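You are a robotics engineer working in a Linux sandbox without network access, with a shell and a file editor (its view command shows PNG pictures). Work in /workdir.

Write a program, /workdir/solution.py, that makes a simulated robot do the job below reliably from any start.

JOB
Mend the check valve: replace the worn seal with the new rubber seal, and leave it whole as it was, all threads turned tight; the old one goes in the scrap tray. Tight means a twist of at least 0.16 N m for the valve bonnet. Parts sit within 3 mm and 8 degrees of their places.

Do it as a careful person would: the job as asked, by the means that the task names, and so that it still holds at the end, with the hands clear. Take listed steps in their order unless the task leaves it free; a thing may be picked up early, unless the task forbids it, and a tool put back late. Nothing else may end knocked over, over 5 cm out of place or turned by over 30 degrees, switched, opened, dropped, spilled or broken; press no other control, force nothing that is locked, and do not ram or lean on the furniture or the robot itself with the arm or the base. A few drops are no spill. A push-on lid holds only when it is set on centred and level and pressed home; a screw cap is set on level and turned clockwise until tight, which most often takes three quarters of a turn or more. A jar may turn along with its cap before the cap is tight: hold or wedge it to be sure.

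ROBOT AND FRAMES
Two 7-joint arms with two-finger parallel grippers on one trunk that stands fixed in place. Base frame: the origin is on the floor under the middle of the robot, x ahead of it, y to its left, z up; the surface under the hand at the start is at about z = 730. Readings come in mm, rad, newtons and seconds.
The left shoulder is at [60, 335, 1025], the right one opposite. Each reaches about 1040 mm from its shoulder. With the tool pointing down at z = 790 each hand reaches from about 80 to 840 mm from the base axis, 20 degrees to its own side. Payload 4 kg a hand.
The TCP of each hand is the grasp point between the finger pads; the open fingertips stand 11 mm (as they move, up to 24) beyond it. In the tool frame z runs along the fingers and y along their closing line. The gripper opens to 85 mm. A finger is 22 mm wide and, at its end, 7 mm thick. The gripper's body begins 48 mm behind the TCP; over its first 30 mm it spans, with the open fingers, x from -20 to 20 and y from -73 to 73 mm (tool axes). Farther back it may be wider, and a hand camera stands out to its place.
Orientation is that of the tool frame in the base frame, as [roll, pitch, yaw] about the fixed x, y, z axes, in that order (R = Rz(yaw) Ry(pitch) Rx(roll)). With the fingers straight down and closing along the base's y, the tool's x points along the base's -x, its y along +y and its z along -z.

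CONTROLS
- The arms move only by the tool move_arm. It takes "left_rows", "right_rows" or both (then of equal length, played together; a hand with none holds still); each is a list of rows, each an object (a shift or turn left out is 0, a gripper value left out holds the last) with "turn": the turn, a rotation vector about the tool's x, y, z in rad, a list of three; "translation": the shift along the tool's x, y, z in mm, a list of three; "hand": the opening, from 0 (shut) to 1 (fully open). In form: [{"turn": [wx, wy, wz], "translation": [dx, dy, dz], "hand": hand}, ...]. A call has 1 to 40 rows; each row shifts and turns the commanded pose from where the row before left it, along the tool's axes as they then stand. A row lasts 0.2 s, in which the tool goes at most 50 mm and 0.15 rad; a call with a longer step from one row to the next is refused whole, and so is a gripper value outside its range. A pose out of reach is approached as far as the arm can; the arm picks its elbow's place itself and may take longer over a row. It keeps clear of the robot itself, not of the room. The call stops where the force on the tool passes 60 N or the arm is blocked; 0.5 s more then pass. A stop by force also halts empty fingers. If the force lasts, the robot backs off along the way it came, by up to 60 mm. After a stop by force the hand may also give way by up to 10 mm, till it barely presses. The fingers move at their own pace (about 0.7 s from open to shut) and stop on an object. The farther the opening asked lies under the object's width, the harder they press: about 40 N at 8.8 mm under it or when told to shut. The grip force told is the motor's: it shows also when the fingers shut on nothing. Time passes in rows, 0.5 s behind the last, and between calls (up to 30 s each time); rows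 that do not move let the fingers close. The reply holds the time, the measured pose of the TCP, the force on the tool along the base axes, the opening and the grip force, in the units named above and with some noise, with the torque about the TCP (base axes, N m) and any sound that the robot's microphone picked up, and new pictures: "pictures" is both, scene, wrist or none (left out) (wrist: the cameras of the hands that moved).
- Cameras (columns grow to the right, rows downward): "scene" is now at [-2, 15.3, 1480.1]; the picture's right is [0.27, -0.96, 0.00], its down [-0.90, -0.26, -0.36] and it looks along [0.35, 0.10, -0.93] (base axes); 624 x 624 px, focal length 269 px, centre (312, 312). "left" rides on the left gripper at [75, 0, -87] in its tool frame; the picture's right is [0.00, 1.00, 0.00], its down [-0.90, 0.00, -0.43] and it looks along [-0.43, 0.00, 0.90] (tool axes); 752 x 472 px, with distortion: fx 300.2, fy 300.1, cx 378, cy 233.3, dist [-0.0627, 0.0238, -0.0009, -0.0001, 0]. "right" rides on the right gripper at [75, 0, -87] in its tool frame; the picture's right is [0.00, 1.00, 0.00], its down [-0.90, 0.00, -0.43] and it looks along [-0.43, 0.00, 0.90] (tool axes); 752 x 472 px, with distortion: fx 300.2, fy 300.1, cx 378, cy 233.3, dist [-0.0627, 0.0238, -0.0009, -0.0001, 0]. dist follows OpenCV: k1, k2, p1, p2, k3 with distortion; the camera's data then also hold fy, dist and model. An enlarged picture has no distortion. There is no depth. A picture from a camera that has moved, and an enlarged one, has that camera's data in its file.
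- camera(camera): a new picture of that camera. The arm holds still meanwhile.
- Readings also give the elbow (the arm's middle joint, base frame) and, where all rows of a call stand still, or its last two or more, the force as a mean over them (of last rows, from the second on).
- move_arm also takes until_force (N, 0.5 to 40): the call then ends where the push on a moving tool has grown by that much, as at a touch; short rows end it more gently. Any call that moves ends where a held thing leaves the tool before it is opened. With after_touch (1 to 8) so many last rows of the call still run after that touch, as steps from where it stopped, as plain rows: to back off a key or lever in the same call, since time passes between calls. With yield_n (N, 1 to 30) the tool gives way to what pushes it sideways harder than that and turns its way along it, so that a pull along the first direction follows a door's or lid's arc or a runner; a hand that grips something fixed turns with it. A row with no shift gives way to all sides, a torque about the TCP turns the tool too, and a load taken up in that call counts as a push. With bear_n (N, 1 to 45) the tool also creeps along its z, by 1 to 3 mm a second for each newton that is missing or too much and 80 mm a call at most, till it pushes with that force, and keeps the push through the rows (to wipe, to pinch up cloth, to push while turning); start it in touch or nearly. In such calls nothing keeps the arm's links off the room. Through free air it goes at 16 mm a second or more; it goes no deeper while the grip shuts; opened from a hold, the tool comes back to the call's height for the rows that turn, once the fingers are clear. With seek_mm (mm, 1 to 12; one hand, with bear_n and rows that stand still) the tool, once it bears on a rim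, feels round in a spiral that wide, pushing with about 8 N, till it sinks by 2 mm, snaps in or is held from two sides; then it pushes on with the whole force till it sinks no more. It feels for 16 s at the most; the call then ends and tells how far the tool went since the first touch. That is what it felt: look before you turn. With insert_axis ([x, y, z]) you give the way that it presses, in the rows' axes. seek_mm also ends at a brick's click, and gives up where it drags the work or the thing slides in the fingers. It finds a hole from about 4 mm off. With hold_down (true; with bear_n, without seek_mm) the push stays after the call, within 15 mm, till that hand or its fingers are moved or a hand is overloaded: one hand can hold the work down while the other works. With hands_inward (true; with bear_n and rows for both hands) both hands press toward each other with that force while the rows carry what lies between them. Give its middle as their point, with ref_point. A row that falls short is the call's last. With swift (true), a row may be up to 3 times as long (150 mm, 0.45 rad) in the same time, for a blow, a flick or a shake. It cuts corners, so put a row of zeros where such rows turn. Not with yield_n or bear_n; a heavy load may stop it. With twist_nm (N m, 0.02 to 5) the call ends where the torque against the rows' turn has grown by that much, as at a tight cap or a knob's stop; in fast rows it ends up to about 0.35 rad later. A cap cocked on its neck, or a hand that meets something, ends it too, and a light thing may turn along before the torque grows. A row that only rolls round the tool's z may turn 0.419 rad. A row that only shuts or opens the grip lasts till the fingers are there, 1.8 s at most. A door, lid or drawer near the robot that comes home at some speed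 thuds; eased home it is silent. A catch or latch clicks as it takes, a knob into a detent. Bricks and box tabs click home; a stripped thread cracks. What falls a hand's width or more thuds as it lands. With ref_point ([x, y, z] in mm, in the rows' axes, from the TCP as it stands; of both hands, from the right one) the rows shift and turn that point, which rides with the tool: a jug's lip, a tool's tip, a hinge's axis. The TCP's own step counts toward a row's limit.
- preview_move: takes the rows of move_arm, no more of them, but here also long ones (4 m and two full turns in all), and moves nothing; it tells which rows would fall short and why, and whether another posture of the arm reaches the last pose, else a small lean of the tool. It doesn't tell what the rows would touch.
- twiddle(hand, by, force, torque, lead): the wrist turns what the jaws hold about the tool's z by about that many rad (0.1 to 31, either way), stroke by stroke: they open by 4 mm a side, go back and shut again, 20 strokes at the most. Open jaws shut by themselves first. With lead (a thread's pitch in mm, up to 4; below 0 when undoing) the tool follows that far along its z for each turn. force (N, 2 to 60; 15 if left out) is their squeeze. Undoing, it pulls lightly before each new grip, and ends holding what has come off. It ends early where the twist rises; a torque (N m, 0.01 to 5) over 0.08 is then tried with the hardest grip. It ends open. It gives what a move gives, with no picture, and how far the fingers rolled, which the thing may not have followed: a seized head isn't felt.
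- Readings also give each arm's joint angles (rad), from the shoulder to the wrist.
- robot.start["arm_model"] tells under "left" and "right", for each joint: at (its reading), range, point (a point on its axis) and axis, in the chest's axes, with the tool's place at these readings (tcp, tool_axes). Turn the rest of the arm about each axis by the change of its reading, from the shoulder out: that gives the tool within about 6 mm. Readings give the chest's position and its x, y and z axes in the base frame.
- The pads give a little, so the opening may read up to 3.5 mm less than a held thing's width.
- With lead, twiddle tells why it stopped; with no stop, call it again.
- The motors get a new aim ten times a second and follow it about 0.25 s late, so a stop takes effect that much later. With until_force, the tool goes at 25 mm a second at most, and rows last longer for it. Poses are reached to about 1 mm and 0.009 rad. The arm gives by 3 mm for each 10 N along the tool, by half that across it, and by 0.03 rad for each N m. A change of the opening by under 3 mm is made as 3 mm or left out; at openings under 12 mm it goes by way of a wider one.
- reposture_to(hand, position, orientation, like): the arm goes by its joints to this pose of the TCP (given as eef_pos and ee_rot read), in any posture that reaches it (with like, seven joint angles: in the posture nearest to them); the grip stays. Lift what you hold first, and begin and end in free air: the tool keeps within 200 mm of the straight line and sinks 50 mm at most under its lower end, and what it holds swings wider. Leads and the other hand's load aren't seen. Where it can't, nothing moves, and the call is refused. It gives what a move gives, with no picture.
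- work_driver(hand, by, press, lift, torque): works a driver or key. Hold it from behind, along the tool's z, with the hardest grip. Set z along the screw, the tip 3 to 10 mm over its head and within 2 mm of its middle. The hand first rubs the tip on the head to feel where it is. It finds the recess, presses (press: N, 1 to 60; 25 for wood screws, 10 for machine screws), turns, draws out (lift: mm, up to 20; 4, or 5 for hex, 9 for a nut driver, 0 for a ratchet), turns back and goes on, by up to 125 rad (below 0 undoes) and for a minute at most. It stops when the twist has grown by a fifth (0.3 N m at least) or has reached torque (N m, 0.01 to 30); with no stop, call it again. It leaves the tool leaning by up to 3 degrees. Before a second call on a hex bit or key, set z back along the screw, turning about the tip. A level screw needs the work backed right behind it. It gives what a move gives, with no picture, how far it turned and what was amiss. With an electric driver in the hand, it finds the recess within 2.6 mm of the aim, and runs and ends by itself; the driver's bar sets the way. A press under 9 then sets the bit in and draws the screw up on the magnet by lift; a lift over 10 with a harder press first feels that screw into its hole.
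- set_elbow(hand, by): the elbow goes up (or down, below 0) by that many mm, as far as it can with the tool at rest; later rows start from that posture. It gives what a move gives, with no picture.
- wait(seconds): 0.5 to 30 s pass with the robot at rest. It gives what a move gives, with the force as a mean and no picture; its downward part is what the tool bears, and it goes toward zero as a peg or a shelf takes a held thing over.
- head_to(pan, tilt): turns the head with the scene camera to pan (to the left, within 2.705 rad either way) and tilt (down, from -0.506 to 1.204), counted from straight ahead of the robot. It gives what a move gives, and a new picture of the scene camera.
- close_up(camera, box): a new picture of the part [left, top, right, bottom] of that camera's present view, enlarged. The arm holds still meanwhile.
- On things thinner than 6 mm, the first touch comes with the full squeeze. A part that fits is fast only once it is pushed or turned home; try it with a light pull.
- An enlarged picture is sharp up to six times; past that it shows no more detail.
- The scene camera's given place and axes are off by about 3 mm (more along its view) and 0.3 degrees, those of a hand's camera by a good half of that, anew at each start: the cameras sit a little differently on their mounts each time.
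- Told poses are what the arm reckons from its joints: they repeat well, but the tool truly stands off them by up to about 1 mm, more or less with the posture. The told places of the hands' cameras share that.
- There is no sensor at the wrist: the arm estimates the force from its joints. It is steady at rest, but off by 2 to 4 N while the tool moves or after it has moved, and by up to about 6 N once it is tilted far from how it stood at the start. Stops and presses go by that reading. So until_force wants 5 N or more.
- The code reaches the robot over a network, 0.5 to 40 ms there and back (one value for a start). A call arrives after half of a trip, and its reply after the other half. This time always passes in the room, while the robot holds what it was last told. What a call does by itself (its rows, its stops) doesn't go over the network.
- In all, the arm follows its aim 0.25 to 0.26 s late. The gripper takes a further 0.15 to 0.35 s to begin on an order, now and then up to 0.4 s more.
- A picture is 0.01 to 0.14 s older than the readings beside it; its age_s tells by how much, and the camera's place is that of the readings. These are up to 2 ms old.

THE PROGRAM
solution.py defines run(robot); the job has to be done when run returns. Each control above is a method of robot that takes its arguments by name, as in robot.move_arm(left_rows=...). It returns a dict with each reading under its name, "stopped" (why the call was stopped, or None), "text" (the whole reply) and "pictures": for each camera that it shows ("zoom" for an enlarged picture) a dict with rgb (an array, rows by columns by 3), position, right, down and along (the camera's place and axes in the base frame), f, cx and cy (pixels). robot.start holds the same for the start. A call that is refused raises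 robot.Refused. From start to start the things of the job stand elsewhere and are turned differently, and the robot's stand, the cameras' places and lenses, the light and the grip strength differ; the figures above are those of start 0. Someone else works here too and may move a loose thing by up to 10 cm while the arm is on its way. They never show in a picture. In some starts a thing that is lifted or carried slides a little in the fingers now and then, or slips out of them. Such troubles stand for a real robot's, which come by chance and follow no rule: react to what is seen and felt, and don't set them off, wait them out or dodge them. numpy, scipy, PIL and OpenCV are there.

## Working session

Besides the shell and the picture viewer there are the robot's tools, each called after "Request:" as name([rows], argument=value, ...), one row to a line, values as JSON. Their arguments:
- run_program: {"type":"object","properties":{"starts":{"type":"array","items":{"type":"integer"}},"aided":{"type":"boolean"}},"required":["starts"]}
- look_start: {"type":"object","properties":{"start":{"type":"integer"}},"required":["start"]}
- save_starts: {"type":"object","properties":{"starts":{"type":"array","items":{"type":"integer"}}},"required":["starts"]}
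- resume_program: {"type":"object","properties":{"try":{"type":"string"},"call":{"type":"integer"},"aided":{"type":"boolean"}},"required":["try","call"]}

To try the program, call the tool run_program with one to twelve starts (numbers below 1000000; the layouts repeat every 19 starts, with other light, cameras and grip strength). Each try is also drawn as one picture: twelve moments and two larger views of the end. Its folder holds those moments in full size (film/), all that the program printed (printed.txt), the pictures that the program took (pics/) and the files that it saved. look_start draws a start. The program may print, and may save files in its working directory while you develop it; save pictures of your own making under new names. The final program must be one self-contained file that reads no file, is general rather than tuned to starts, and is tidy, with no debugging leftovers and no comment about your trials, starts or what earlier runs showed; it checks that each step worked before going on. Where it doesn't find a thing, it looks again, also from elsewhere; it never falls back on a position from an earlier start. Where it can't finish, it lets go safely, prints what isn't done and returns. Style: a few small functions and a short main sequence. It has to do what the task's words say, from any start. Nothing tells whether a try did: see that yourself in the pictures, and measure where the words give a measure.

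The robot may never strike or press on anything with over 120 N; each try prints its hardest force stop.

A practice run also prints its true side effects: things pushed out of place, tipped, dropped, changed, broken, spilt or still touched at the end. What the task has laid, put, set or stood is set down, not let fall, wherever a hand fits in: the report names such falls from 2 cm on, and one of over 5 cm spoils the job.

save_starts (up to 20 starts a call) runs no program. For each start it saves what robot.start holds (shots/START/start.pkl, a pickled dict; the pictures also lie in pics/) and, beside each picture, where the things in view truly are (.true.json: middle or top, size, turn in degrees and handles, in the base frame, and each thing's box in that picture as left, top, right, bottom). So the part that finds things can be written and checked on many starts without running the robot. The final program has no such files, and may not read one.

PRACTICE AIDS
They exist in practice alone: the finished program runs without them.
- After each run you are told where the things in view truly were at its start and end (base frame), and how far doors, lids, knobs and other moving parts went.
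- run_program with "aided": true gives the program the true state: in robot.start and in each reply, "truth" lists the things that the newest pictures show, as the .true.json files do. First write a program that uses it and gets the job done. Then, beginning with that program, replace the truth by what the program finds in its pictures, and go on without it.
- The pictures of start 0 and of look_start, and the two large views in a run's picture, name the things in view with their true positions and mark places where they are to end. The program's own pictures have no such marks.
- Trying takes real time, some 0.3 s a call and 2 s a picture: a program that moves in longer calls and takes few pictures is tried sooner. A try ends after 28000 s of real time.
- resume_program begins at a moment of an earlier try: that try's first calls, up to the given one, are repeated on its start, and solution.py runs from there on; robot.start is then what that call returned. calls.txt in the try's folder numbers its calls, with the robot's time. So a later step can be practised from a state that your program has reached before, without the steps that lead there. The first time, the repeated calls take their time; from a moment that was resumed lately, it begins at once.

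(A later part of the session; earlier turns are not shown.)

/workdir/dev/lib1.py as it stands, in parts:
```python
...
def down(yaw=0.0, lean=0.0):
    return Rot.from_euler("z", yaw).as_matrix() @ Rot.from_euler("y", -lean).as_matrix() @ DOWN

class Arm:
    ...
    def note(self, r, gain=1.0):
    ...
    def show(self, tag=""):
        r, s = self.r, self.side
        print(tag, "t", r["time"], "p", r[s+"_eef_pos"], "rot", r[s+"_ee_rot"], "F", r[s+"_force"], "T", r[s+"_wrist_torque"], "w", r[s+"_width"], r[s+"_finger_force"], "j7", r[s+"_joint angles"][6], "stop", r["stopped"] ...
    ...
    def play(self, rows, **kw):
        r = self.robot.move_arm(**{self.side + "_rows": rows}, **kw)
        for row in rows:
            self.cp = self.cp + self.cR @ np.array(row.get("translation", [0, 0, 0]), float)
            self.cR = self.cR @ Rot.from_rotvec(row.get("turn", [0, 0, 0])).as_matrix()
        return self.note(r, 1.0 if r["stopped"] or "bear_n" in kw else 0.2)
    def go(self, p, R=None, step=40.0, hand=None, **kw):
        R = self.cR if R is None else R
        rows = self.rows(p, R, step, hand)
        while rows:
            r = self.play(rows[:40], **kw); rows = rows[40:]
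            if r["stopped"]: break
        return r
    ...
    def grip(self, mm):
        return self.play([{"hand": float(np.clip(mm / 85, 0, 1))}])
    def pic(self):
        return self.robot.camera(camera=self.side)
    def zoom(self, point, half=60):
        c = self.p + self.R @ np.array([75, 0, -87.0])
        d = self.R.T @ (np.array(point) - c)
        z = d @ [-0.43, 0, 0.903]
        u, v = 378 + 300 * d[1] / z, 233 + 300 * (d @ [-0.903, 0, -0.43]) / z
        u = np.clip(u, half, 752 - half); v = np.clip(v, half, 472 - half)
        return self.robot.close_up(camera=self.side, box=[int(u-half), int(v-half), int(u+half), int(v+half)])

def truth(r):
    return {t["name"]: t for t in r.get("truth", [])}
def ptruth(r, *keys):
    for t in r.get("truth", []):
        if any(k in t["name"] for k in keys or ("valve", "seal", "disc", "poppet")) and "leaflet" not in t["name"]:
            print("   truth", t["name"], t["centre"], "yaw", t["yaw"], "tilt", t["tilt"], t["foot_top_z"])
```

Request:
resume_program(try="runs/007_start1", call=62, aided=true)

```text
start 1: the program ran to its end; ended at 281 s after 87 calls; force stops 0; side effects: none; picture: runs/012_start1/film.png
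truly, at the start (base frame, mm): rubber seal middle [345.0, -73.0, 734.0], turned -133.0 degrees; valve spring middle [460.0, -50.0, 830.0], turned -90.0 degrees; valve bonnet middle [460.0, -50.0, 827.0], turned -90.0 degrees; scrap top [450.0, 150.0, 734.0], turned -90.0 degrees; scrap tray middle [450.0, 150.0, 744.0], turned -90.0 degrees; check valve leaflet middle [623.0, -16.0, 863.0], turned -91.0 degrees
truly, at the end (base frame, mm): rubber seal middle [345.0, -80.0, 734.0], turned -135.0 degrees; valve disc middle [370.0, 30.0, 739.0], turned -90.0 degrees; valve spring middle [370.0, 30.0, 753.0], turned -90.0 degrees; valve bonnet middle [370.0, -200.0, 770.0], turned -147.0 degrees; worn seal middle [460.0, -50.0, 802.0], turned -90.0 degrees; scrap top [450.0, 150.0, 734.0], turned -90.0 degrees; scrap tray middle [450.0, 150.0, 744.0], turned -90.0 degrees; check valve leaflet middle [623.0, -16.0, 863.0], turned -91.0 degrees; press lid middle [594.0, -366.0, 759.0], turned 4.0 degrees
g [344.0, -76.0, 734.0] 0 offset 44.5 
open z 761.8 w 55.7 0.0 ring [344.0, -76.0, 734.0] 0 offset 31.8 
--- (33, 33)
grip z 754.9 w 31.9 4.0 ring [344.0, -76.0, 734.0] 0 offset 24.9 
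lift z 799.8 w 31.9 3.9 ring [344.0, -77.0, 780.0] 0 offset 24.8 
low z 774.8 w 31.9 3.1 ring [344.0, -76.0, 754.0] 0 offset 24.8 
to 33 z 775.0 w 31.9 3.5 ring [344.0, -76.0, 755.0] 0 offset 25.0 
open z 762.0 w 54.8 0.0 ring [345.0, -76.0, 734.0] 0 offset 32.0 
--- (30,)
grip z 755.0 w 31.3 4.4 ring [344.0, -76.0, 734.0] 0 offset 25.0 
lift z 799.7 w 31.3 4.2 ring [345.0, -77.0, 779.0] 0 offset 24.7 
low z 774.5 w 31.3 3.5 ring [344.0, -77.0, 754.0] 0 offset 24.5 
open z 761.9 w 55.1 0.1 ring [344.0, -77.0, 734.0] 0 offset 31.9 
--- (27,)
grip z 755.0 w 29.3 6.1 ring [344.0, -77.0, 734.0] 0 offset 25.0 
lift z 799.5 w 29.3 6.1 ring [345.0, -78.0, 779.0] 0 offset 25.5 
low z 774.5 w 29.3 5.7 ring [344.0, -77.0, 754.0] 0 offset 25.5 
open z 761.9 w 54.8 0.0 ring [344.0, -77.0, 734.0] 0 offset 31.9 
--- (33,)
grip z 754.6 w 33.9 2.9 ring [344.0, -77.0, 734.0] 0 offset 24.6 
lift z 800.1 w 33.6 2.2 ring [345.0, -78.0, 780.0] 0 offset 24.6 
low z 774.6 w 33.6 2.3 ring [344.0, -78.0, 754.0] 0 offset 24.6 
open z 762.2 w 55.7 0.1 ring [345.0, -78.0, 734.0] 0 offset 32.2 
--- (36,)
grip z 754.6 w 36.5 2.8 ring [345.0, -78.0, 734.0] 0 offset 24.6 
lift z 800.4 w 36.5 2.8 ring [344.0, -79.0, 779.0] 1 offset 25.9 
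low z 775.0 w 36.5 2.1 ring [344.0, -79.0, 751.0] 1 offset 28.5 
open z 762.1 w 55.1 0.0 ring [345.0, -79.0, 734.0] 0 offset 32.1 
--- (30,)
grip z 754.4 w 29.9 5.8 ring [344.0, -79.0, 735.0] 0 offset 24.4 
lift z 800.4 w 29.6 5.0 ring [344.0, -80.0, 780.0] 1 offset 24.4 
low z 774.6 w 29.6 4.9 ring [344.0, -79.0, 755.0] 1 offset 24.1 
open z 761.9 w 55.7 0.1 ring [345.0, -80.0, 734.0] 0 offset 31.9 
--- (27,)
grip z 754.2 w 28.4 7.5 ring [345.0, -80.0, 735.0] 0 offset 24.2 
lift z 799.7 w 28.7 5.5 ring [346.0, -80.0, 779.0] 1 offset 24.7 
low z 775.2 w 28.7 5.5 ring [345.0, -80.0, 755.0] 1 offset 24.7 
open z 762.2 w 54.8 0.1 ring [345.0, -80.0, 734.0] 0 offset 32.2 
--- (39, 35, 30)
grip z 753.6 w 39.1 0.6 ring [345.0, -80.0, 735.0] 0 offset 23.6 
lift z 800.1 w 39.1 1.1 ring [345.0, -81.0, 777.0] 1 offset 27.6 
low z 775.4 w 38.9 0.1 ring [345.0, -80.0, 734.0] 0 offset 45.4 
to 35 z 775.4 w 34.8 0.1 ring [345.0, -80.0, 734.0] 0 offset 45.4 
to 30 z 775.4 w 29.6 0.0 ring [345.0, -80.0, 734.0] 0 offset 45.4 
open z 761.5 w 54.8 0.1 ring [345.0, -80.0, 734.0] 0 offset 31.5
```

```bash
cd /workdir; head -42 runs/012_start1/printed.txt
```

```text
--- (30, 24, 15, 24, 30, 33, 36, 39)
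grip z 755.0 w 31.3 3.8 ring [345.0, -74.0, 734.0] 0 offset 25.0 
lift z 799.9 w 31.3 4.3 ring [345.0, -74.0, 779.0] 0 offset 24.9 
low z 774.3 w 31.3 3.8 ring [345.0, -74.0, 754.0] 0 offset 25.3 
to 24 z 774.8 w 26.1 9.7 ring [345.0, -74.0, 753.0] 0 offset 26.3 
to 15 z 774.8 w 21.5 30.2 ring [345.0, -74.0, 752.0] 0 offset 26.8 
to 24 z 774.8 w 26.4 9.6 ring [345.0, -74.0, 750.0] 0 offset 28.8 
to 30 z 774.8 w 29.9 0.1 ring [345.0, -74.0, 734.0] 0 offset 44.8 
to 33 z 774.8 w 33.1 0.0 ring [345.0, -74.0, 734.0] 0 offset 44.8 
to 36 z 774.8 w 36.0 0.0 ring [345.0, -74.0, 734.0] 0 offset 44.8 
to 39 z 774.8 w 39.1 0.1 ring [345.0, -74.0, 734.0] 0 offset 44.8 
open z 762.5 w 55.1 0.2 ring [345.0, -74.0, 734.0] 0 offset 32.5 
--- (36, 36, 30, 24)
grip z 754.7 w 36.8 1.4 ring [345.0, -74.0, 734.0] 0 offset 24.7 
lift z 799.9 w 39.1 0.4 ring [345.0, -74.0, 778.0] 0 offset 25.9 
low z 774.5 w 35.7 0.1 ring [344.0, -75.0, 737.0] 9 offset 41.5 stopped in row 1 (right hand): the held thing left the tool; the comma
to 36 z 774.5 w 35.7 0.0 ring [344.0, -76.0, 734.0] 0 offset 44.5 
to 30 z 774.5 w 30.4 0.1 ring [344.0, -76.0, 734.0] 0 offset 44.5 
to 24 z 774.5 w 23.5 0.0 ring [344.0, -76.0, 734.0] 0 offset 44.5 
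open z 761.8 w 55.7 0.0 ring [344.0, -76.0, 734.0] 0 offset 31.8 
--- (33, 33)
grip z 754.9 w 31.9 4.0 ring [344.0, -76.0, 734.0] 0 offset 24.9 
lift z 799.8 w 31.9 3.9 ring [344.0, -77.0, 780.0] 0 offset 24.8 
low z 774.8 w 31.9 3.1 ring [344.0, -76.0, 754.0] 0 offset 24.8 
to 33 z 775.0 w 31.9 3.5 ring [344.0, -76.0, 755.0] 0 offset 25.0 
open z 762.0 w 54.8 0.0 ring [345.0, -76.0, 734.0] 0 offset 32.0 
--- (30,)
grip z 755.0 w 31.3 4.4 ring [344.0, -76.0, 734.0] 0 offset 25.0 
lift z 799.7 w 31.3 4.2 ring [345.0, -77.0, 779.0] 0 offset 24.7 
low z 774.5 w 31.3 3.5 ring [344.0, -77.0, 754.0] 0 offset 24.5 
open z 761.9 w 55.1 0.1 ring [344.0, -77.0, 734.0] 0 offset 31.9 
--- (27,)
grip z 755.0 w 29.3 6.1 ring [344.0, -77.0, 734.0] 0 offset 25.0 
lift z 799.5 w 29.3 6.1 ring [345.0, -78.0, 779.0] 0 offset 25.5 
low z 774.5 w 29.3 5.7 ring [344.0, -77.0, 754.0] 0 offset 25.5 
open z 761.9 w 54.8 0.0 ring [344.0, -77.0, 734.0] 0 offset 31.9 
--- (33,)
grip z 754.6 w 33.9 2.9 ring [344.0, -77.0, 734.0] 0 offset 24.6 
lift z 800.1 w 33.6 2.2 ring [345.0, -78.0, 780.0] 0 offset 24.6 
low z 774.6 w 33.6 2.3 ring [344.0, -78.0, 754.0] 0 offset 24.6 
open z 762.2 w 55.7 0.1 ring [345.0, -78.0, 734.0] 0 offset 32.2 
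--- (36,)
```

```bash
cd /workdir/dev; cat > e10.py <<'EOF'
def run(robot):
    L, A = Arm(robot, "left"), Arm(robot, "right")
    A.pic()
    V = np.array([460., -50., 0])
    def log(tag):
        t = truth(A.r)["worn seal"]
        rel = A.R.T @ (np.array(t["centre"]) - A.p)
        print(tag, "z", A.p[2], "F", A.r["right_force"], "w", A.width, A.r["right_finger_force"], "ring", t["centre"], t["tilt"], "rel", rel.round(1), (A.r["stopped"] or "")[:70])
    def at(z, roll, **kw):
        R = Rot.from_euler("x", roll).as_matrix() @ down()
        return V + [0, 0, z] - R[:, 2] * 19.5, R
    def tilt(z, a, b):
        for r in np.linspace(a, b, 3)[1:]:
            A.go(*at(z, r))
    A.grip(30); log("grip")
    A.go(V + [0, 0, 829], down())
    A.go(V + [9, 0, 829], down()); A.play([{}] * 3); log("shifted")
    A.go(V + [0, 0, 829], down())
    A.go(V + [0, 0, 822], down()); A.grip(55)
    for k, (roll, w, step) in enumerate([(0.7, 29, 20), (0.7, 29, 10), (0.7, 29, 40), (0.5, 29, 20), (0.5, 29, 10), (0.7, 29, 20), (0.7, 26, 20), (0.5, 26, 20), (0.7, 29, 20)]):
        print("---", roll, w, step)
        t = truth(A.r)["worn seal"]
        A.go([t["centre"][0], t["centre"][1], 822], down(), hand=55/85)
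        A.grip(w); log("grip")
        A.go(*at(823, 0))
        A.go(*at(823, roll)); log("tilted")
        if k == 0: A.zoom(V + [0, 0, 823], 90); robot.camera(camera="scene"); print(A.r["text"])
        A.go(*at(863, roll), step=step); log("lift")
        A.go(*at(863, 0)); log("level")
        A.go(V + [0, 0, 834], down(), step=15); log("down")
        A.go(V + [0, 0, 822], down(), step=4, until_force=10)
        A.grip(55)
EOF
cat lib1.py e10.py > ../solution.py
```

```text
(no output)
```

Request:
resume_program(try="runs/007_start1", call=62, aided=true)

```text
start 1: the program ran to its end; ended at 304 s after 91 calls; force stops 0; side effects: none; picture: runs/013_start1/film.png
truly, at the start (base frame, mm): rubber seal middle [345.0, -73.0, 734.0], turned -133.0 degrees; valve spring middle [460.0, -50.0, 830.0], turned -90.0 degrees; valve bonnet middle [460.0, -50.0, 827.0], turned -90.0 degrees; scrap top [450.0, 150.0, 734.0], turned -90.0 degrees; scrap tray middle [450.0, 150.0, 744.0], turned -90.0 degrees; check valve leaflet middle [623.0, -16.0, 863.0], turned -91.0 degrees
truly, at the end (base frame, mm): rubber seal middle [345.0, -73.0, 734.0], turned -133.0 degrees; valve disc middle [370.0, 30.0, 739.0], turned -90.0 degrees; valve spring middle [370.0, 30.0, 753.0], turned -90.0 degrees; valve bonnet middle [370.0, -200.0, 770.0], turned -147.0 degrees; worn seal middle [460.0, -50.0, 802.0], turned -116.0 degrees; scrap top [450.0, 150.0, 734.0], turned -90.0 degrees; check valve leaflet middle [623.0, -16.0, 863.0], turned -91.0 degrees; scrap tray middle [450.0, 150.0, 744.0], turned -90.0 degrees; press lid middle [594.0, -366.0, 759.0], turned 4.0 degrees
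, 823.0] 29 rel [-1.1 -0.1 18.7] 
lift z 880.2 F [1.4, -0.1, -0.8] w 26.7 0.2 ring [461.0, -51.0, 804.0] 4 rel [ -1.1 -28.5  71.3] stopped in row 5 (right hand): the held thing left the tool; the comma
level z 882.5 F [-1.0, 1.2, 0.2] w 28.4 0.1 ring [460.0, -50.0, 802.0] 0 rel [ 0.1  0.4 80.5] 
down z 833.8 F [-0.2, -0.4, 2.8] w 28.4 0.1 ring [460.0, -50.0, 802.0] 0 rel [-0.1  0.2 31.8] 
--- 0.7 29 20
grip z 822.3 F [0.8, 1.3, 2.0] w 42.0 33.8 ring [460.0, -50.0, 803.0] 0 rel [-0.9  0.2 19.3] 
tilted z 837.6 F [2.1, 0.1, -1.1] w 42.0 33.1 ring [461.0, -50.0, 823.0] 40 rel [-1.2  0.1 19.2] 
lift z 877.1 F [3.0, 0.1, -0.9] w 30.4 5.5 ring [460.0, -49.0, 860.0] 39 rel [-0.5 -0.4 22. ] stopped in row 3 (right hand): the held thing left the tool; the comma
level z 882.7 F [-0.7, -0.1, 0.4] w 30.4 5.3 ring [462.0, -50.0, 861.0] 1 rel [-1.5 -0.6 21.7] 
down z 833.8 F [0.7, -0.2, 0.4] w 40.3 34.4 ring [460.0, -51.0, 813.0] 1 rel [-0.5 -1.  20.8] 
--- 0.7 26 20
grip z 821.9 F [0.5, 2.1, 1.7] w 42.0 33.8 ring [461.0, -50.0, 803.0] 0 rel [ 0.3 -0.3 18.9] 
tilted z 838.3 F [3.2, -1.5, 0.2] w 42.0 34.0 ring [458.0, -51.0, 823.0] 40 rel [ 1.3 -1.  19.2] 
lift z 877.4 F [1.4, -0.2, 0.2] w 28.1 8.7 ring [459.0, -49.0, 861.0] 39 rel [ 1.1 -0.  21.4] 
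level z 882.0 F [1.5, -0.1, -0.5] w 28.1 8.6 ring [460.0, -51.0, 860.0] 1 rel [ 0.2 -0.  22. ] 
down z 834.0 F [-1.0, 1.4, 2.3] w 40.0 34.4 ring [459.0, -50.0, 813.0] 1 rel [ 0.6 -0.1 21. ] 
--- 0.5 26 20
grip z 821.9 F [-0.5, 0.3, 0.7] w 42.0 34.6 ring [460.0, -50.0, 803.0] 0 rel [ 0.2 -0.3 18.9] 
tilted z 840.6 F [3.9, -0.3, -0.4] w 42.0 33.9 ring [458.0, -50.0, 823.0] 29 rel [ 1.1 -0.2 20. ] 
lift z 880.0 F [1.4, -1.0, -0.1] w 28.1 8.5 ring [459.0, -49.0, 860.0] 27 rel [ 0.7 -0.4 22.5] 
level z 882.8 F [0.0, -0.7, 0.1] w 28.1 8.0 ring [459.0, -51.0, 860.0] 2 rel [ 1.1 -0.8 22.8] 
down z 833.5 F [2.3, 0.2, 1.5] w 40.0 34.5 ring [458.0, -50.0, 811.0] 2 rel [ 1.2 -0.4 22.5] 
--- 0.7 29 20
grip z 820.6 F [0.3, -0.1, 1.3] w 42.0 33.7 ring [460.0, -50.0, 803.0] 0 rel [ 0.   0.2 17.6] 
tilted z 837.4 F [2.6, 0.6, 0.1] w 42.0 34.0 ring [459.0, -51.0, 824.0] 40 rel [ 0.6 -0.3 17.3] 
lift z 876.3 F [2.6, -0.2, -1.3] w 30.7 5.1 ring [460.0, -51.0, 861.0] 40 rel [ 0.3 -0.7 19.4] stopped in row 3 (right hand): the held thing left the tool; the comma
level z 883.3 F [1.2, 0.5, 0.3] w 30.7 5.0 ring [460.0, -51.0, 864.0] 0 rel [-0.1 -0.4 19.3] 
down z 833.8 F [-1.1, 0.5, 0.9] w 40.9 34.0 ring [459.0, -50.0, 815.0] 0 rel [ 0.4 -0.2 18.8]
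```

```bash
cd /workdir; head -52 runs/013_start1/printed.txt | grep -v -E "^(left|chest|head)"
```

```text
grip z 822.0 F [-0.6, -0.9, 0.3] w 42.0 34.0 ring [460.0, -50.0, 803.0] 0 rel [ 0.1 -0.4 19. ] 
shifted z 829.2 F [-0.2, -0.6, 0.7] w 42.0 33.1 ring [469.0, -51.0, 810.0] 1 rel [ 0.1 -0.7 19.2] 
--- 0.7 29 20
grip z 822.2 F [0.5, -0.5, 0.9] w 42.0 34.1 ring [460.0, -51.0, 803.0] 0 rel [ 0.  -1.2 19.2] 
tilted z 838.4 F [1.9, -0.8, -0.7] w 42.0 34.0 ring [460.0, -50.0, 823.0] 40 rel [ 0.4 -0.4 19.8] 
time: 207.8
right_eef_pos: [460.4, -62.4, 838.4]
right_ee_rot: [2.442, 0.0, 3.14]
right_force: [1.9, -0.8, -0.7]
right_wrist_torque: [0.3, 0.36, 0.22]
right_width: 42.0
right_finger_force: 34.0
right_joint angles: [-0.527, 1.086, -1.171, 1.969, 0.707, 0.426, 2.297]
right_elbow: [375.1, -524.1, 1226.1]
right joints allow a turn about the tool's z of: [6.283, -1.222]
lift z 878.3 F [2.7, 0.0, -0.2] w 30.7 5.1 ring [460.0, -49.0, 861.0] 38 rel [ 0.1 -0.7 21.9] 
level z 883.0 F [1.3, -0.5, 2.2] w 30.7 5.1 ring [460.0, -51.0, 860.0] 2 rel [ 0.2 -0.5 23. ] 
down z 834.1 F [1.5, -1.1, 3.8] w 41.5 34.0 ring [460.0, -50.0, 813.0] 2 rel [-0.3 -0.1 21.1] 
--- 0.7 29 10
grip z 820.8 F [0.6, 1.0, 1.4] w 42.0 33.9 ring [460.0, -51.0, 803.0] 0 rel [ 0.4 -0.8 17.8] 
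tilted z 837.4 F [3.2, 0.0, -0.5] w 42.0 34.0 ring [459.0, -51.0, 823.0] 40 rel [ 0.9 -0.6 18.3] 
lift z 877.8 F [2.9, 0.0, -0.6] w 30.7 4.6 ring [459.0, -50.0, 862.0] 38 rel [ 0.7  0.  20.6] 
level z 881.9 F [0.5, -0.3, 1.2] w 30.7 5.4 ring [460.0, -51.0, 861.0] 2 rel [-0.1 -0.6 20.9] 
down z 833.7 F [-0.5, -0.4, 0.4] w 41.5 34.5 ring [459.0, -51.0, 814.0] 1 rel [ 0.5 -0.6 19.7] 
--- 0.7 29 40
grip z 821.4 F [0.8, 0.7, 1.6] w 42.0 33.6 ring [459.0, -50.0, 802.0] 0 rel [-0.6 -0.4 19.4] 
tilted z 838.3 F [4.0, -1.4, -0.9] w 42.0 34.1 ring [461.0, -50.0, 824.0] 40 rel [-1.  -0.1 18.7] 
lift z 877.6 F [2.5, -1.7, -0.1] w 31.3 5.7 ring [461.0, -49.0, 861.0] 38 rel [-0.8 -0.  21.7] 
level z 882.0 F [0.9, 0.1, 0.9] w 30.7 5.0 ring [461.0, -50.0, 860.0] 0 rel [-0.9 -0.3 22. ] 
down z 833.4 F [0.1, -0.9, 0.6] w 41.5 33.5 ring [461.0, -50.0, 812.0] 1 rel [-1.   0.  21.4] 
--- 0.5 29 20
grip z 820.8 F [0.4, -0.3, 1.4] w 41.5 34.3 ring [460.0, -51.0, 803.0] 0 rel [ 1.5 -1.  17.8] 
tilted z 839.8 F [2.3, -0.7, 1.5] w 41.5 34.1 ring [458.0, -51.0, 824.0] 29 rel [ 2.1 -0.4 17.8] 
lift z 879.5 F [2.6, -0.8, 0.4] w 30.4 5.3 ring [459.0, -50.0, 861.0] 27 rel [ 1.4 -0.  21.1] 
level z 882.2 F [1.3, 0.6, 0.0] w 30.4 5.1 ring [459.0, -51.0, 861.0] 1 rel [ 1.  -0.3 21.2] 
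down z 832.6 F [0.4, 0.6, 0.5] w 40.0 33.5 ring [459.0, -50.0, 812.0] 1 rel [ 0.7 -0.2 20.6] 
--- 0.5 29 10
grip z 821.0 F [0.3, 0.8, 0.9] w 41.5 33.9 ring [460.0, -50.0, 803.0] 0 rel [-1.1  0.1 18. ] 
tilted z 839.4 F [1.4, 0.3, -0.4] w 41.5 34.4 ring [461.0, -50.0, 823.0] 29 rel [-1.1 -0.1 18.7] 
lift z 880.2 F [1.4, -0.1, -0.8] w 26.7 0.2 ring [461.0, -51.0, 804.0] 4 rel [ -1.1 -28.5  71.3] stopped in row 5 (right hand): the held thing left the tool; the comma
level z 882.5 F [-1.0, 1.2, 0.2] w 28.4 0.1 ring [460.0, -50.0, 802.0] 0 rel [ 0.1  0.4 80.5] 
```

```bash
cd /workdir/dev; cat > e11.py <<'EOF'
def run(robot):
    L, A = Arm(robot, "left"), Arm(robot, "right")
    V = np.array(truth(robot.start)["valve bonnet"]["centre"]) * [1, 1, 0]
    def log(tag):
        A.show(tag); ptruth(A.r, "bonnet")
    L.go([300, 540, 1120], down()); L.show("left")
    A.note(robot.reposture_to(hand="right", position=[400, -60, 1080], orientation=[np.pi, 0, np.pi], like=[0.3, 0.4, -0.5, 1.45, 0.2, 1.35, 2.3])); log("survey"); print(A.r["text"])
    A.pic()
    print(robot.preview_move(right_rows=[{"turn": [0, 0, -2.0]}]))
    print(robot.preview_move(right_rows=[{"turn": [0, 0, 1.0]}]))
    A.go(V + [0, 0, 905], down())
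    for k in range(3):
        if k: A.roll(2.1)
        log("look")
        A.zoom(V + [0, 0, 865], 70)
    A.go(V + [0, 0, 832], step=25); log("down")
    A.grip(0); log("grip")
    for k in range(4):
        A.roll(-0.02); log("break")
    total = 0.08
    for k in range(5):
        by = 2.7 - A.r["right_joint angles"][6]
        A.roll(-by, lead=2.3); total += by; log("stroke %.2f" % total)
        if k >= 2:
            z = A.cp.copy()
            A.go(z + [0, 0, 8], step=3, until_force=12); log("pull")
            if not A.r["stopped"]: break
            A.go(z)
        A.grip(70)
        A.roll(A.r["right_joint angles"][6] + 2.7); A.show("back")
        A.grip(0); log("grip")
    A.go(A.cp + [0, 0, 20]); log("off")
    A.go(A.cp - [0, 0, 40], step=3, until_force=10); log("on")
    total = 0
    for k in range(3):
        A.grip(70)
        A.roll(A.r["right_joint angles"][6] - 2.7); A.show("back")
        A.grip(0); log("grip")
        by = 2.7 + A.r["right_joint angles"][6]
        A.roll(by, bear_n=6, twist_nm=0.4); total += by; log("stroke %.2f" % total)
EOF
cat lib1.py e11.py > ../solution.py
```

```text
(no output)
```

Request:
run_program(starts=[7], aided=true)

```text
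start 7: the program ran to its end; ended at 132 s after 57 calls; force stops 0; side effects: cv bonnet is still touched; picture: runs/014_start7/film.png
truly, at the start (base frame, mm): rubber seal middle [389.0, -348.0, 734.0], turned -2.0 degrees; valve spring middle [410.0, -100.0, 830.0], turned -90.0 degrees; valve bonnet middle [410.0, -100.0, 827.0], turned -90.0 degrees; scrap top [400.0, 100.0, 734.0], turned -90.0 degrees; check valve leaflet middle [635.0, -47.0, 863.0], turned -87.0 degrees; scrap tray middle [400.0, 100.0, 744.0], turned -90.0 degrees; press lid middle [544.0, -416.0, 759.0], turned 4.0 degrees; hinge pin middle [510.0, -565.0, 737.0], turned 103.0 degrees; hinge pin middle [510.0, -620.0, 737.0], turned 103.0 degrees
truly, at the end (base frame, mm): rubber seal middle [389.0, -348.0, 734.0], turned -2.0 degrees; valve spring middle [410.0, -100.0, 830.0], turned -90.0 degrees; valve bonnet middle [410.0, -100.0, 828.0], turned -157.0 degrees; scrap top [400.0, 100.0, 734.0], turned -90.0 degrees; scrap tray middle [400.0, 100.0, 744.0], turned -90.0 degrees; check valve leaflet middle [635.0, -47.0, 863.0], turned -87.0 degrees; press lid middle [544.0, -416.0, 759.0], turned 4.0 degrees
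, -1.257] F [-1.0, -1.6, 0.8] T [-0.16, -0.12, 0.04] w 58.1 23.1 j7 -0.873 stop None []
   truth valve bonnet [410.0, -100.0, 833.0] yaw -148.0 tilt 0 [793.0, 874.0]
off t 85.4 p [409.4, -98.2, 848.9] rot [-3.134, 0.004, -1.255] F [4.0, 0.7, -21.8] T [0.06, 0.05, -0.17] w 57.7 21.4 j7 -0.89 stop None []
   truth valve bonnet [410.0, -100.0, 833.0] yaw -151.0 tilt 0 [793.0, 874.0]
on t 87.1 p [409.5, -98.0, 850.0] rot [-3.14, 0.005, -1.256] F [-1.2, -0.9, -1.1] T [0.13, 0.03, -0.1] w 57.7 21.8 j7 -0.895 stop stopped in row 5 (right hand): the force on the tool changed by as much as was asked; the commanded pose now lies on the row's line, as far along as the tool got []
   truth valve bonnet [410.0, -100.0, 833.0] yaw -151.0 tilt 0 [793.0, 874.0]
back t 91.2 p [410.9, -98.7, 850.8] rot [3.136, -0.005, 2.349] F [-0.5, 0.1, -1.0] T [-0.16, 0.04, -0.03] w 70.3 0.0 j7 0.913 stop None []
grip t 92.9 p [409.2, -99.1, 850.4] rot [3.14, -0.007, 2.342] F [-3.7, -0.8, -0.3] T [-0.04, -0.04, -0.06] w 58.1 23.0 j7 0.906 stop None []
   truth valve bonnet [410.0, -100.0, 833.0] yaw -151.0 tilt 0 [793.0, 874.0]
stroke 3.61 t 100.0 p [410.5, -101.6, 847.3] rot [-3.14, -0.005, -1.265] F [0.4, -6.5, 3.9] T [-0.1, 0.01, 0.15] w 57.7 22.0 j7 -1.969 stop None []
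   truth valve bonnet [410.0, -100.0, 832.0] yaw 6.0 tilt 0 [791.0, 872.0]
back t 106.0 p [409.9, -98.9, 845.6] rot [3.135, 0.004, -2.875] F [-0.1, -0.4, -0.7] T [0.05, 0.17, 0.01] w 70.3 0.1 j7 1.789 stop None []
grip t 107.8 p [410.0, -99.9, 845.6] rot [-3.14, 0.004, -2.876] F [2.2, -3.6, -1.4] T [0.04, 0.35, 0.04] w 58.1 23.2 j7 1.785 stop None []
   truth valve bonnet [410.0, -100.0, 832.0] yaw 6.0 tilt 0 [791.0, 872.0]
stroke 8.09 t 115.0 p [410.2, -100.2, 842.7] rot [3.142, -0.003, -1.073] F [-0.8, -4.8, 4.9] T [-0.12, 0.04, 0.04] w 57.7 21.9 j7 -1.897 stop None []
   truth valve bonnet [410.0, -100.0, 830.0] yaw 108.0 tilt 0 [790.0, 871.0]
back t 121.5 p [410.2, -98.3, 840.9] rot [3.135, 0.001, -2.761] F [-0.1, 1.8, -0.1] T [-0.36, 0.0, -0.04] w 70.3 0.1 j7 1.915 stop None []
grip t 123.3 p [410.9, -99.6, 840.8] rot [3.141, 0.002, -2.766] F [1.7, -4.0, 1.8] T [0.13, 0.16, -0.03] w 58.5 22.9 j7 1.909 stop None []
   truth valve bonnet [410.0, -100.0, 830.0] yaw 107.0 tilt 0 [790.0, 871.0]
stroke 12.70 t 131.8 p [409.9, -99.7, 838.4] rot [-3.141, 0.003, -1.087] F [-3.3, -3.1, 7.1] T [-0.1, -0.08, 0.02] w 58.5 22.4 j7 -1.854 stop None []
   truth valve bonnet [410.0, -100.0, 828.0] yaw -157.0 tilt 0 [788.0, 869.0]
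```

```bash
cd /workdir; cat runs/014_start7/printed.txt | grep -v -E "^(left_|chest|head)" | sed -e 's/; the commanded.*//' | cut -c1-330 | head -70; tail -1 runs/014_start7/calls.txt
```

```text
left t 6.0 p [299.8, 539.7, 1119.8] rot [3.142, 0.002, 3.141] F [-1.6, -0.3, -0.7] T [-0.12, -0.26, 0.13] w 85.1 0.1 j7 3.026 stop None []
survey t 21.0 p [400.2, -59.6, 1080.1] rot [-3.138, 0.0, -3.141] F [-1.4, -1.5, -0.8] T [0.05, -0.3, -0.1] w 85.1 0.0 j7 2.311 stop None []
   truth valve bonnet [410.0, -100.0, 827.0] yaw -90.0 tilt 0 [786.0, 867.0]
time: 21.0
right_eef_pos: [400.2, -59.6, 1080.1]
right_ee_rot: [-3.138, 0.0, -3.141]
right_force: [-1.4, -1.5, -0.8]
right_wrist_torque: [0.05, -0.3, -0.1]
right_width: 85.1
right_finger_force: 0.0
right_joint angles: [0.307, 0.344, -0.531, 1.379, 0.175, 1.468, 2.311]
right_elbow: [193.9, -294.0, 1421.9]
{'stopped': None, 'text': 'right hand would fall short: row 1 (row 1: joint 6, 7 at its end (1 is at the shoulder); short by 2.0 mm and 0.419 rad; another posture of the arm reaches the last pose)', 'right hand would fall short': 'row 1 (row 1: joint 6, 7 at its end (1 is at the shoulder); short by 2.0 mm and 0.419 rad; another 
{'stopped': None, 'text': 'every row is in reach', 'every row is in reach': '', 'truth': [{'name': 'rubber seal', 'centre': [389.0, -348.0, 734.0], 'size': [42.0, 42.0, 9.0], 'yaw': -2.0, 'tilt': 0, 'foot_top_z': [730.0, 739.0]}, {'name': 'valve spring', 'centre': [410.0, -100.0, 830.0], 'size': [23.0, 23.0, 28.0], 'yaw': -90.0,
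look t 22.6 p [409.1, -100.1, 904.7] rot [3.14, -0.002, 3.141] F [-1.5, 0.7, -1.3] T [-0.12, -0.24, 0.0] w 85.1 0.1 j7 2.307 stop None []
   truth valve bonnet [410.0, -100.0, 827.0] yaw -90.0 tilt 0 [786.0, 867.0]
look t 24.6 p [409.6, -98.8, 905.4] rot [-3.138, -0.004, 1.04] F [-1.7, 0.4, 0.4] T [-0.19, -0.24, -0.02] w 85.1 0.1 j7 1.072 stop None []
   truth valve bonnet [410.0, -100.0, 827.0] yaw -90.0 tilt 0 [786.0, 867.0]
look t 27.1 p [410.6, -100.0, 905.1] rot [3.141, 0.0, -1.063] F [-0.3, -1.1, -0.7] T [-0.03, 0.11, -0.1] w 85.1 0.1 j7 -0.625 stop None []
   truth valve bonnet [410.0, -100.0, 827.0] yaw -90.0 tilt 0 [786.0, 867.0]
down t 28.2 p [410.5, -100.4, 831.7] rot [3.137, 0.005, -1.059] F [-0.2, 0.5, -0.6] T [-0.1, -0.1, 0.15] w 85.1 0.0 j7 -0.552 stop None []
   truth valve bonnet [410.0, -100.0, 827.0] yaw -90.0 tilt 0 [786.0, 867.0]
grip t 30.1 p [410.2, -100.3, 831.9] rot [-3.14, 0.002, -1.06] F [-1.8, -0.4, 0.7] T [0.01, -0.29, 0.07] w 58.1 22.3 j7 -0.552 stop None []
   truth valve bonnet [410.0, -100.0, 827.0] yaw -90.0 tilt 0 [786.0, 867.0]
break t 30.8 p [410.2, -100.5, 831.9] rot [3.141, 0.0, -1.045] F [-0.4, -1.2, 0.6] T [0.11, -0.08, -0.02] w 58.1 23.0 j7 -0.539 stop None []
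   truth valve bonnet [410.0, -100.0, 827.0] yaw -90.0 tilt 0 [786.0, 867.0]
break t 31.5 p [410.3, -100.6, 831.9] rot [3.141, 0.0, -1.019] F [-1.3, -0.8, 0.6] T [0.1, -0.22, -0.05] w 58.1 22.2 j7 -0.515 stop None []
   truth valve bonnet [410.0, -100.0, 827.0] yaw -90.0 tilt 0 [786.0, 867.0]
break t 32.3 p [410.3, -100.6, 831.9] rot [3.142, 0.0, -1.005] F [-0.1, -1.1, -0.3] T [0.11, 0.0, -0.07] w 57.7 21.6 j7 -0.501 stop None []
   truth valve bonnet [410.0, -100.0, 827.0] yaw -90.0 tilt 0 [786.0, 867.0]
break t 33.0 p [410.4, -100.6, 832.0] rot [3.142, 0.0, -0.983] F [-2.1, 0.1, 0.0] T [-0.03, -0.18, -0.08] w 57.7 22.3 j7 -0.482 stop None []
   truth valve bonnet [410.0, -100.0, 827.0] yaw -90.0 tilt 0 [786.0, 867.0]
stroke 3.26 t 35.7 p [409.6, -99.7, 832.9] rot [3.136, 0.0, 2.204] F [-1.9, -0.5, -0.6] T [0.23, -0.24, 0.09] w 57.7 21.7 j7 1.126 stop None []
   truth valve bonnet [410.0, -100.0, 828.0] yaw 92.0 tilt 0 [787.0, 868.0]
back t 40.3 p [410.6, -99.2, 834.0] rot [-3.14, 0.007, -1.635] F [0.3, -1.4, -0.3] T [-0.03, 0.11, 0.09] w 70.3 0.0 j7 -1.34 stop None []
grip t 42.1 p [410.3, -99.8, 832.9] rot [3.14, 0.007, -1.63] F [-1.0, -0.8, -0.6] T [-0.09, -0.23, -0.03] w 58.5 22.4 j7 -1.335 stop None []
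   truth valve bonnet [410.0, -100.0, 828.0] yaw 92.0 tilt 0 [787.0, 868.0]
stroke 7.30 t 45.5 p [410.2, -100.2, 834.3] rot [3.136, 0.0, 2.412] F [-2.1, -0.6, -2.2] T [0.19, -0.06, 0.12] w 58.1 22.3 j7 0.935 stop None []
   truth valve bonnet [410.0, -100.0, 829.0] yaw -35.0 tilt 0 [789.0, 870.0]
back t 49.9 p [410.5, -99.3, 834.1] rot [-3.138, 0.0, -1.228] F [-0.7, -0.6, -0.9] T [0.06, 0.18, 0.07] w 69.9 0.0 j7 -0.843 stop None []
grip t 51.8 p [410.0, -99.6, 834.1] rot [-3.138, 0.002, -1.228] F [-0.7, 0.2, -1.6] T [-0.03, -0.02, 0.07] w 57.7 23.8 j7 -0.845 stop None []
   truth valve bonnet [410.0, -100.0, 829.0] yaw -35.0 tilt 0 [789.0, 870.0]
stroke 10.84 t 54.6 p [410.1, -100.1, 834.8] rot [3.138, 0.002, 2.321] F [-1.4, 0.1, -0.9] T [-0.03, 0.23, -0.11] w 57.7 23.0 j7 0.855 stop None []
   truth valve bonnet [410.0, -100.0, 830.0] yaw 167.0 tilt 0 [790.0, 871.0]
pull t 55.8 p [410.2, -100.1, 834.9] rot [3.14, -0.002, 2.318] F [-0.6, -0.6, -1.2] T [0.18, 0.14, -0.11] w 57.7 22.5 j7 0.86 stop stopped in row 3 (right hand): the force on the tool changed by as much as was asked
   truth valve bonnet [410.0, -100.0, 830.0] yaw 166.0 tilt 0 [790.0, 871.0]
back t 60.7 p [410.4, -98.7, 835.5] rot [-3.138, 0.007, -1.237] F [-0.3, -1.0, -1.0] T [0.08, -0.02, -0.02] w 70.3 0.0 j7 -0.85 stop None []
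grip t 62.3 p [409.8, -99.4, 835.7] rot [-3.14, 0.007, -1.241] F [0.4, 0.5, 0.3] T [-0.16, -0.07, -0.13] w 57.7 22.4 j7 -0.853 stop None []
   truth valve bonnet [410.0, -100.0, 830.0] yaw 166.0 tilt 0 [790.0, 871.0]
stroke 14.39 t 65.2 p [410.3, -100.1, 836.4] rot [3.138, 0.002, 2.321] F [-3.8, -1.7, -0.8] T [-0.02, 0.07, -0.2] w 57.7 22.8 j7 0.86 stop None []
   truth valve bonnet [410.0, -100.0, 832.0] yaw 9.0 tilt 0 [791.0, 872.0]
pull t 66.4 p [410.2, -100.3, 837.0] rot [-3.141, 0.002, 2.312] F [-1.9, -1.1, -1.7] T [-0.16, 0.28, -0.23] w 57.7 22.6 j7 0.859 stop stopped in row 3 (right hand): the force on the tool changed by as much as was asked
   truth valve bonnet [410.0, -100.0, 832.0] yaw 9.0 tilt 0 [791.0, 872.0]
back t 71.7 p [410.3, -98.6, 836.7] rot [-3.138, 0.001, -1.25] F [-1.0, -0.4, -0.9] T [0.02, 0.01, 0.17] w 70.3 0.1 j7 -0.867 stop None []
grip t 73.6 p [409.7, -99.1, 836.3] rot [-3.138, 0.001, -1.25] F [0.1, -0.5, -0.6] T [-0.03, 0.39, 0.21] w 57.7 23.1 j7 -0.866 stop None []
   truth valve bonnet [410.0, -100.0, 832.0] yaw 9.0 tilt 0 [791.0, 872.0]
stroke 17.96 t 76.4 p [410.5, -100.6, 837.0] rot [3.135, 0.002, 2.323] F [-3.3, -4.0, -0.4] T [-0.07, 0.05, 0.05] w 57.7 21.9 j7 0.862 stop None []
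   truth valve bonnet [410.0, -100.0, 833.0] yaw -148.0 tilt 0 [793.0, 874.0]
pull t 77.6 p [410.5, -100.5, 837.9] rot [3.141, 0.002, 2.324] F [-2.9, -3.2, -0.6] T [-0.06, 0.17, 0.04] w 57.7 22.6 j7 0.871 stop stopped in row 3 (right hand): the force on the tool changed by as much as was asked
   truth valve bonnet [410.0, -100.0, 833.0] yaw -148.0 tilt 0 [793.0, 874.0]
back t 82.9 p [409.7, -97.8, 838.0] rot [-3.138, 0.004, -1.257] F [0.2, -1.4, 0.2] T [0.16, 0.06, 0.05] w 70.3 0.0 j7 -0.874 stop None []
grip t 84.7 p [409.6, -98.7, 837.1] rot [-3.14, 0.002, -1.257] F [-1.0, -1.6, 0.8] T [-0.16, -0.12, 0.04] w 58.1 23.1 j7 -0.873 stop None []
   truth valve bonnet [410.0, -100.0, 833.0] yaw -148.0 tilt 0 [793.0, 874.0]
off t 85.4 p [409.4, -98.2, 848.9] rot [-3.134, 0.004, -1.255] F [4.0, 0.7, -21.8] T [0.06, 0.05, -0.17] w 57.7 21.4 j7 -0.89 stop None []
   truth valve bonnet [410.0, -100.0, 833.0] yaw -151.0 tilt 0 [793.0, 874.0]
on t 87.1 p [409.5, -98.0, 850.0] rot [-3.14, 0.005, -1.256] F [-1.2, -0.9, -1.1] T [0.13, 0.03, -0.1] w 57.7 21.8 j7 -0.895 stop stopped in row 5 (right hand): the force on the tool changed by as much as was asked
   truth valve bonnet [410.0, -100.0, 833.0] yaw -151.0 tilt 0 [793.0, 874.0]
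back t 91.2 p [410.9, -98.7, 850.8] rot [3.136, -0.005, 2.349] F [-0.5, 0.1, -1.0] T [-0.16, 0.04, -0.03] w 70.3 0.0 j7 0.913 stop None []
grip t 92.9 p [409.2, -99.1, 850.4] rot [3.14, -0.007, 2.342] F [-3.7, -0.8, -0.3] T [-0.04, -0.04, -0.06] w 58.1 23.0 j7 0.906 stop None []
   truth valve bonnet [410.0, -100.0, 833.0] yaw -151.0 tilt 0 [793.0, 874.0]
57 131.8 s move_arm
```

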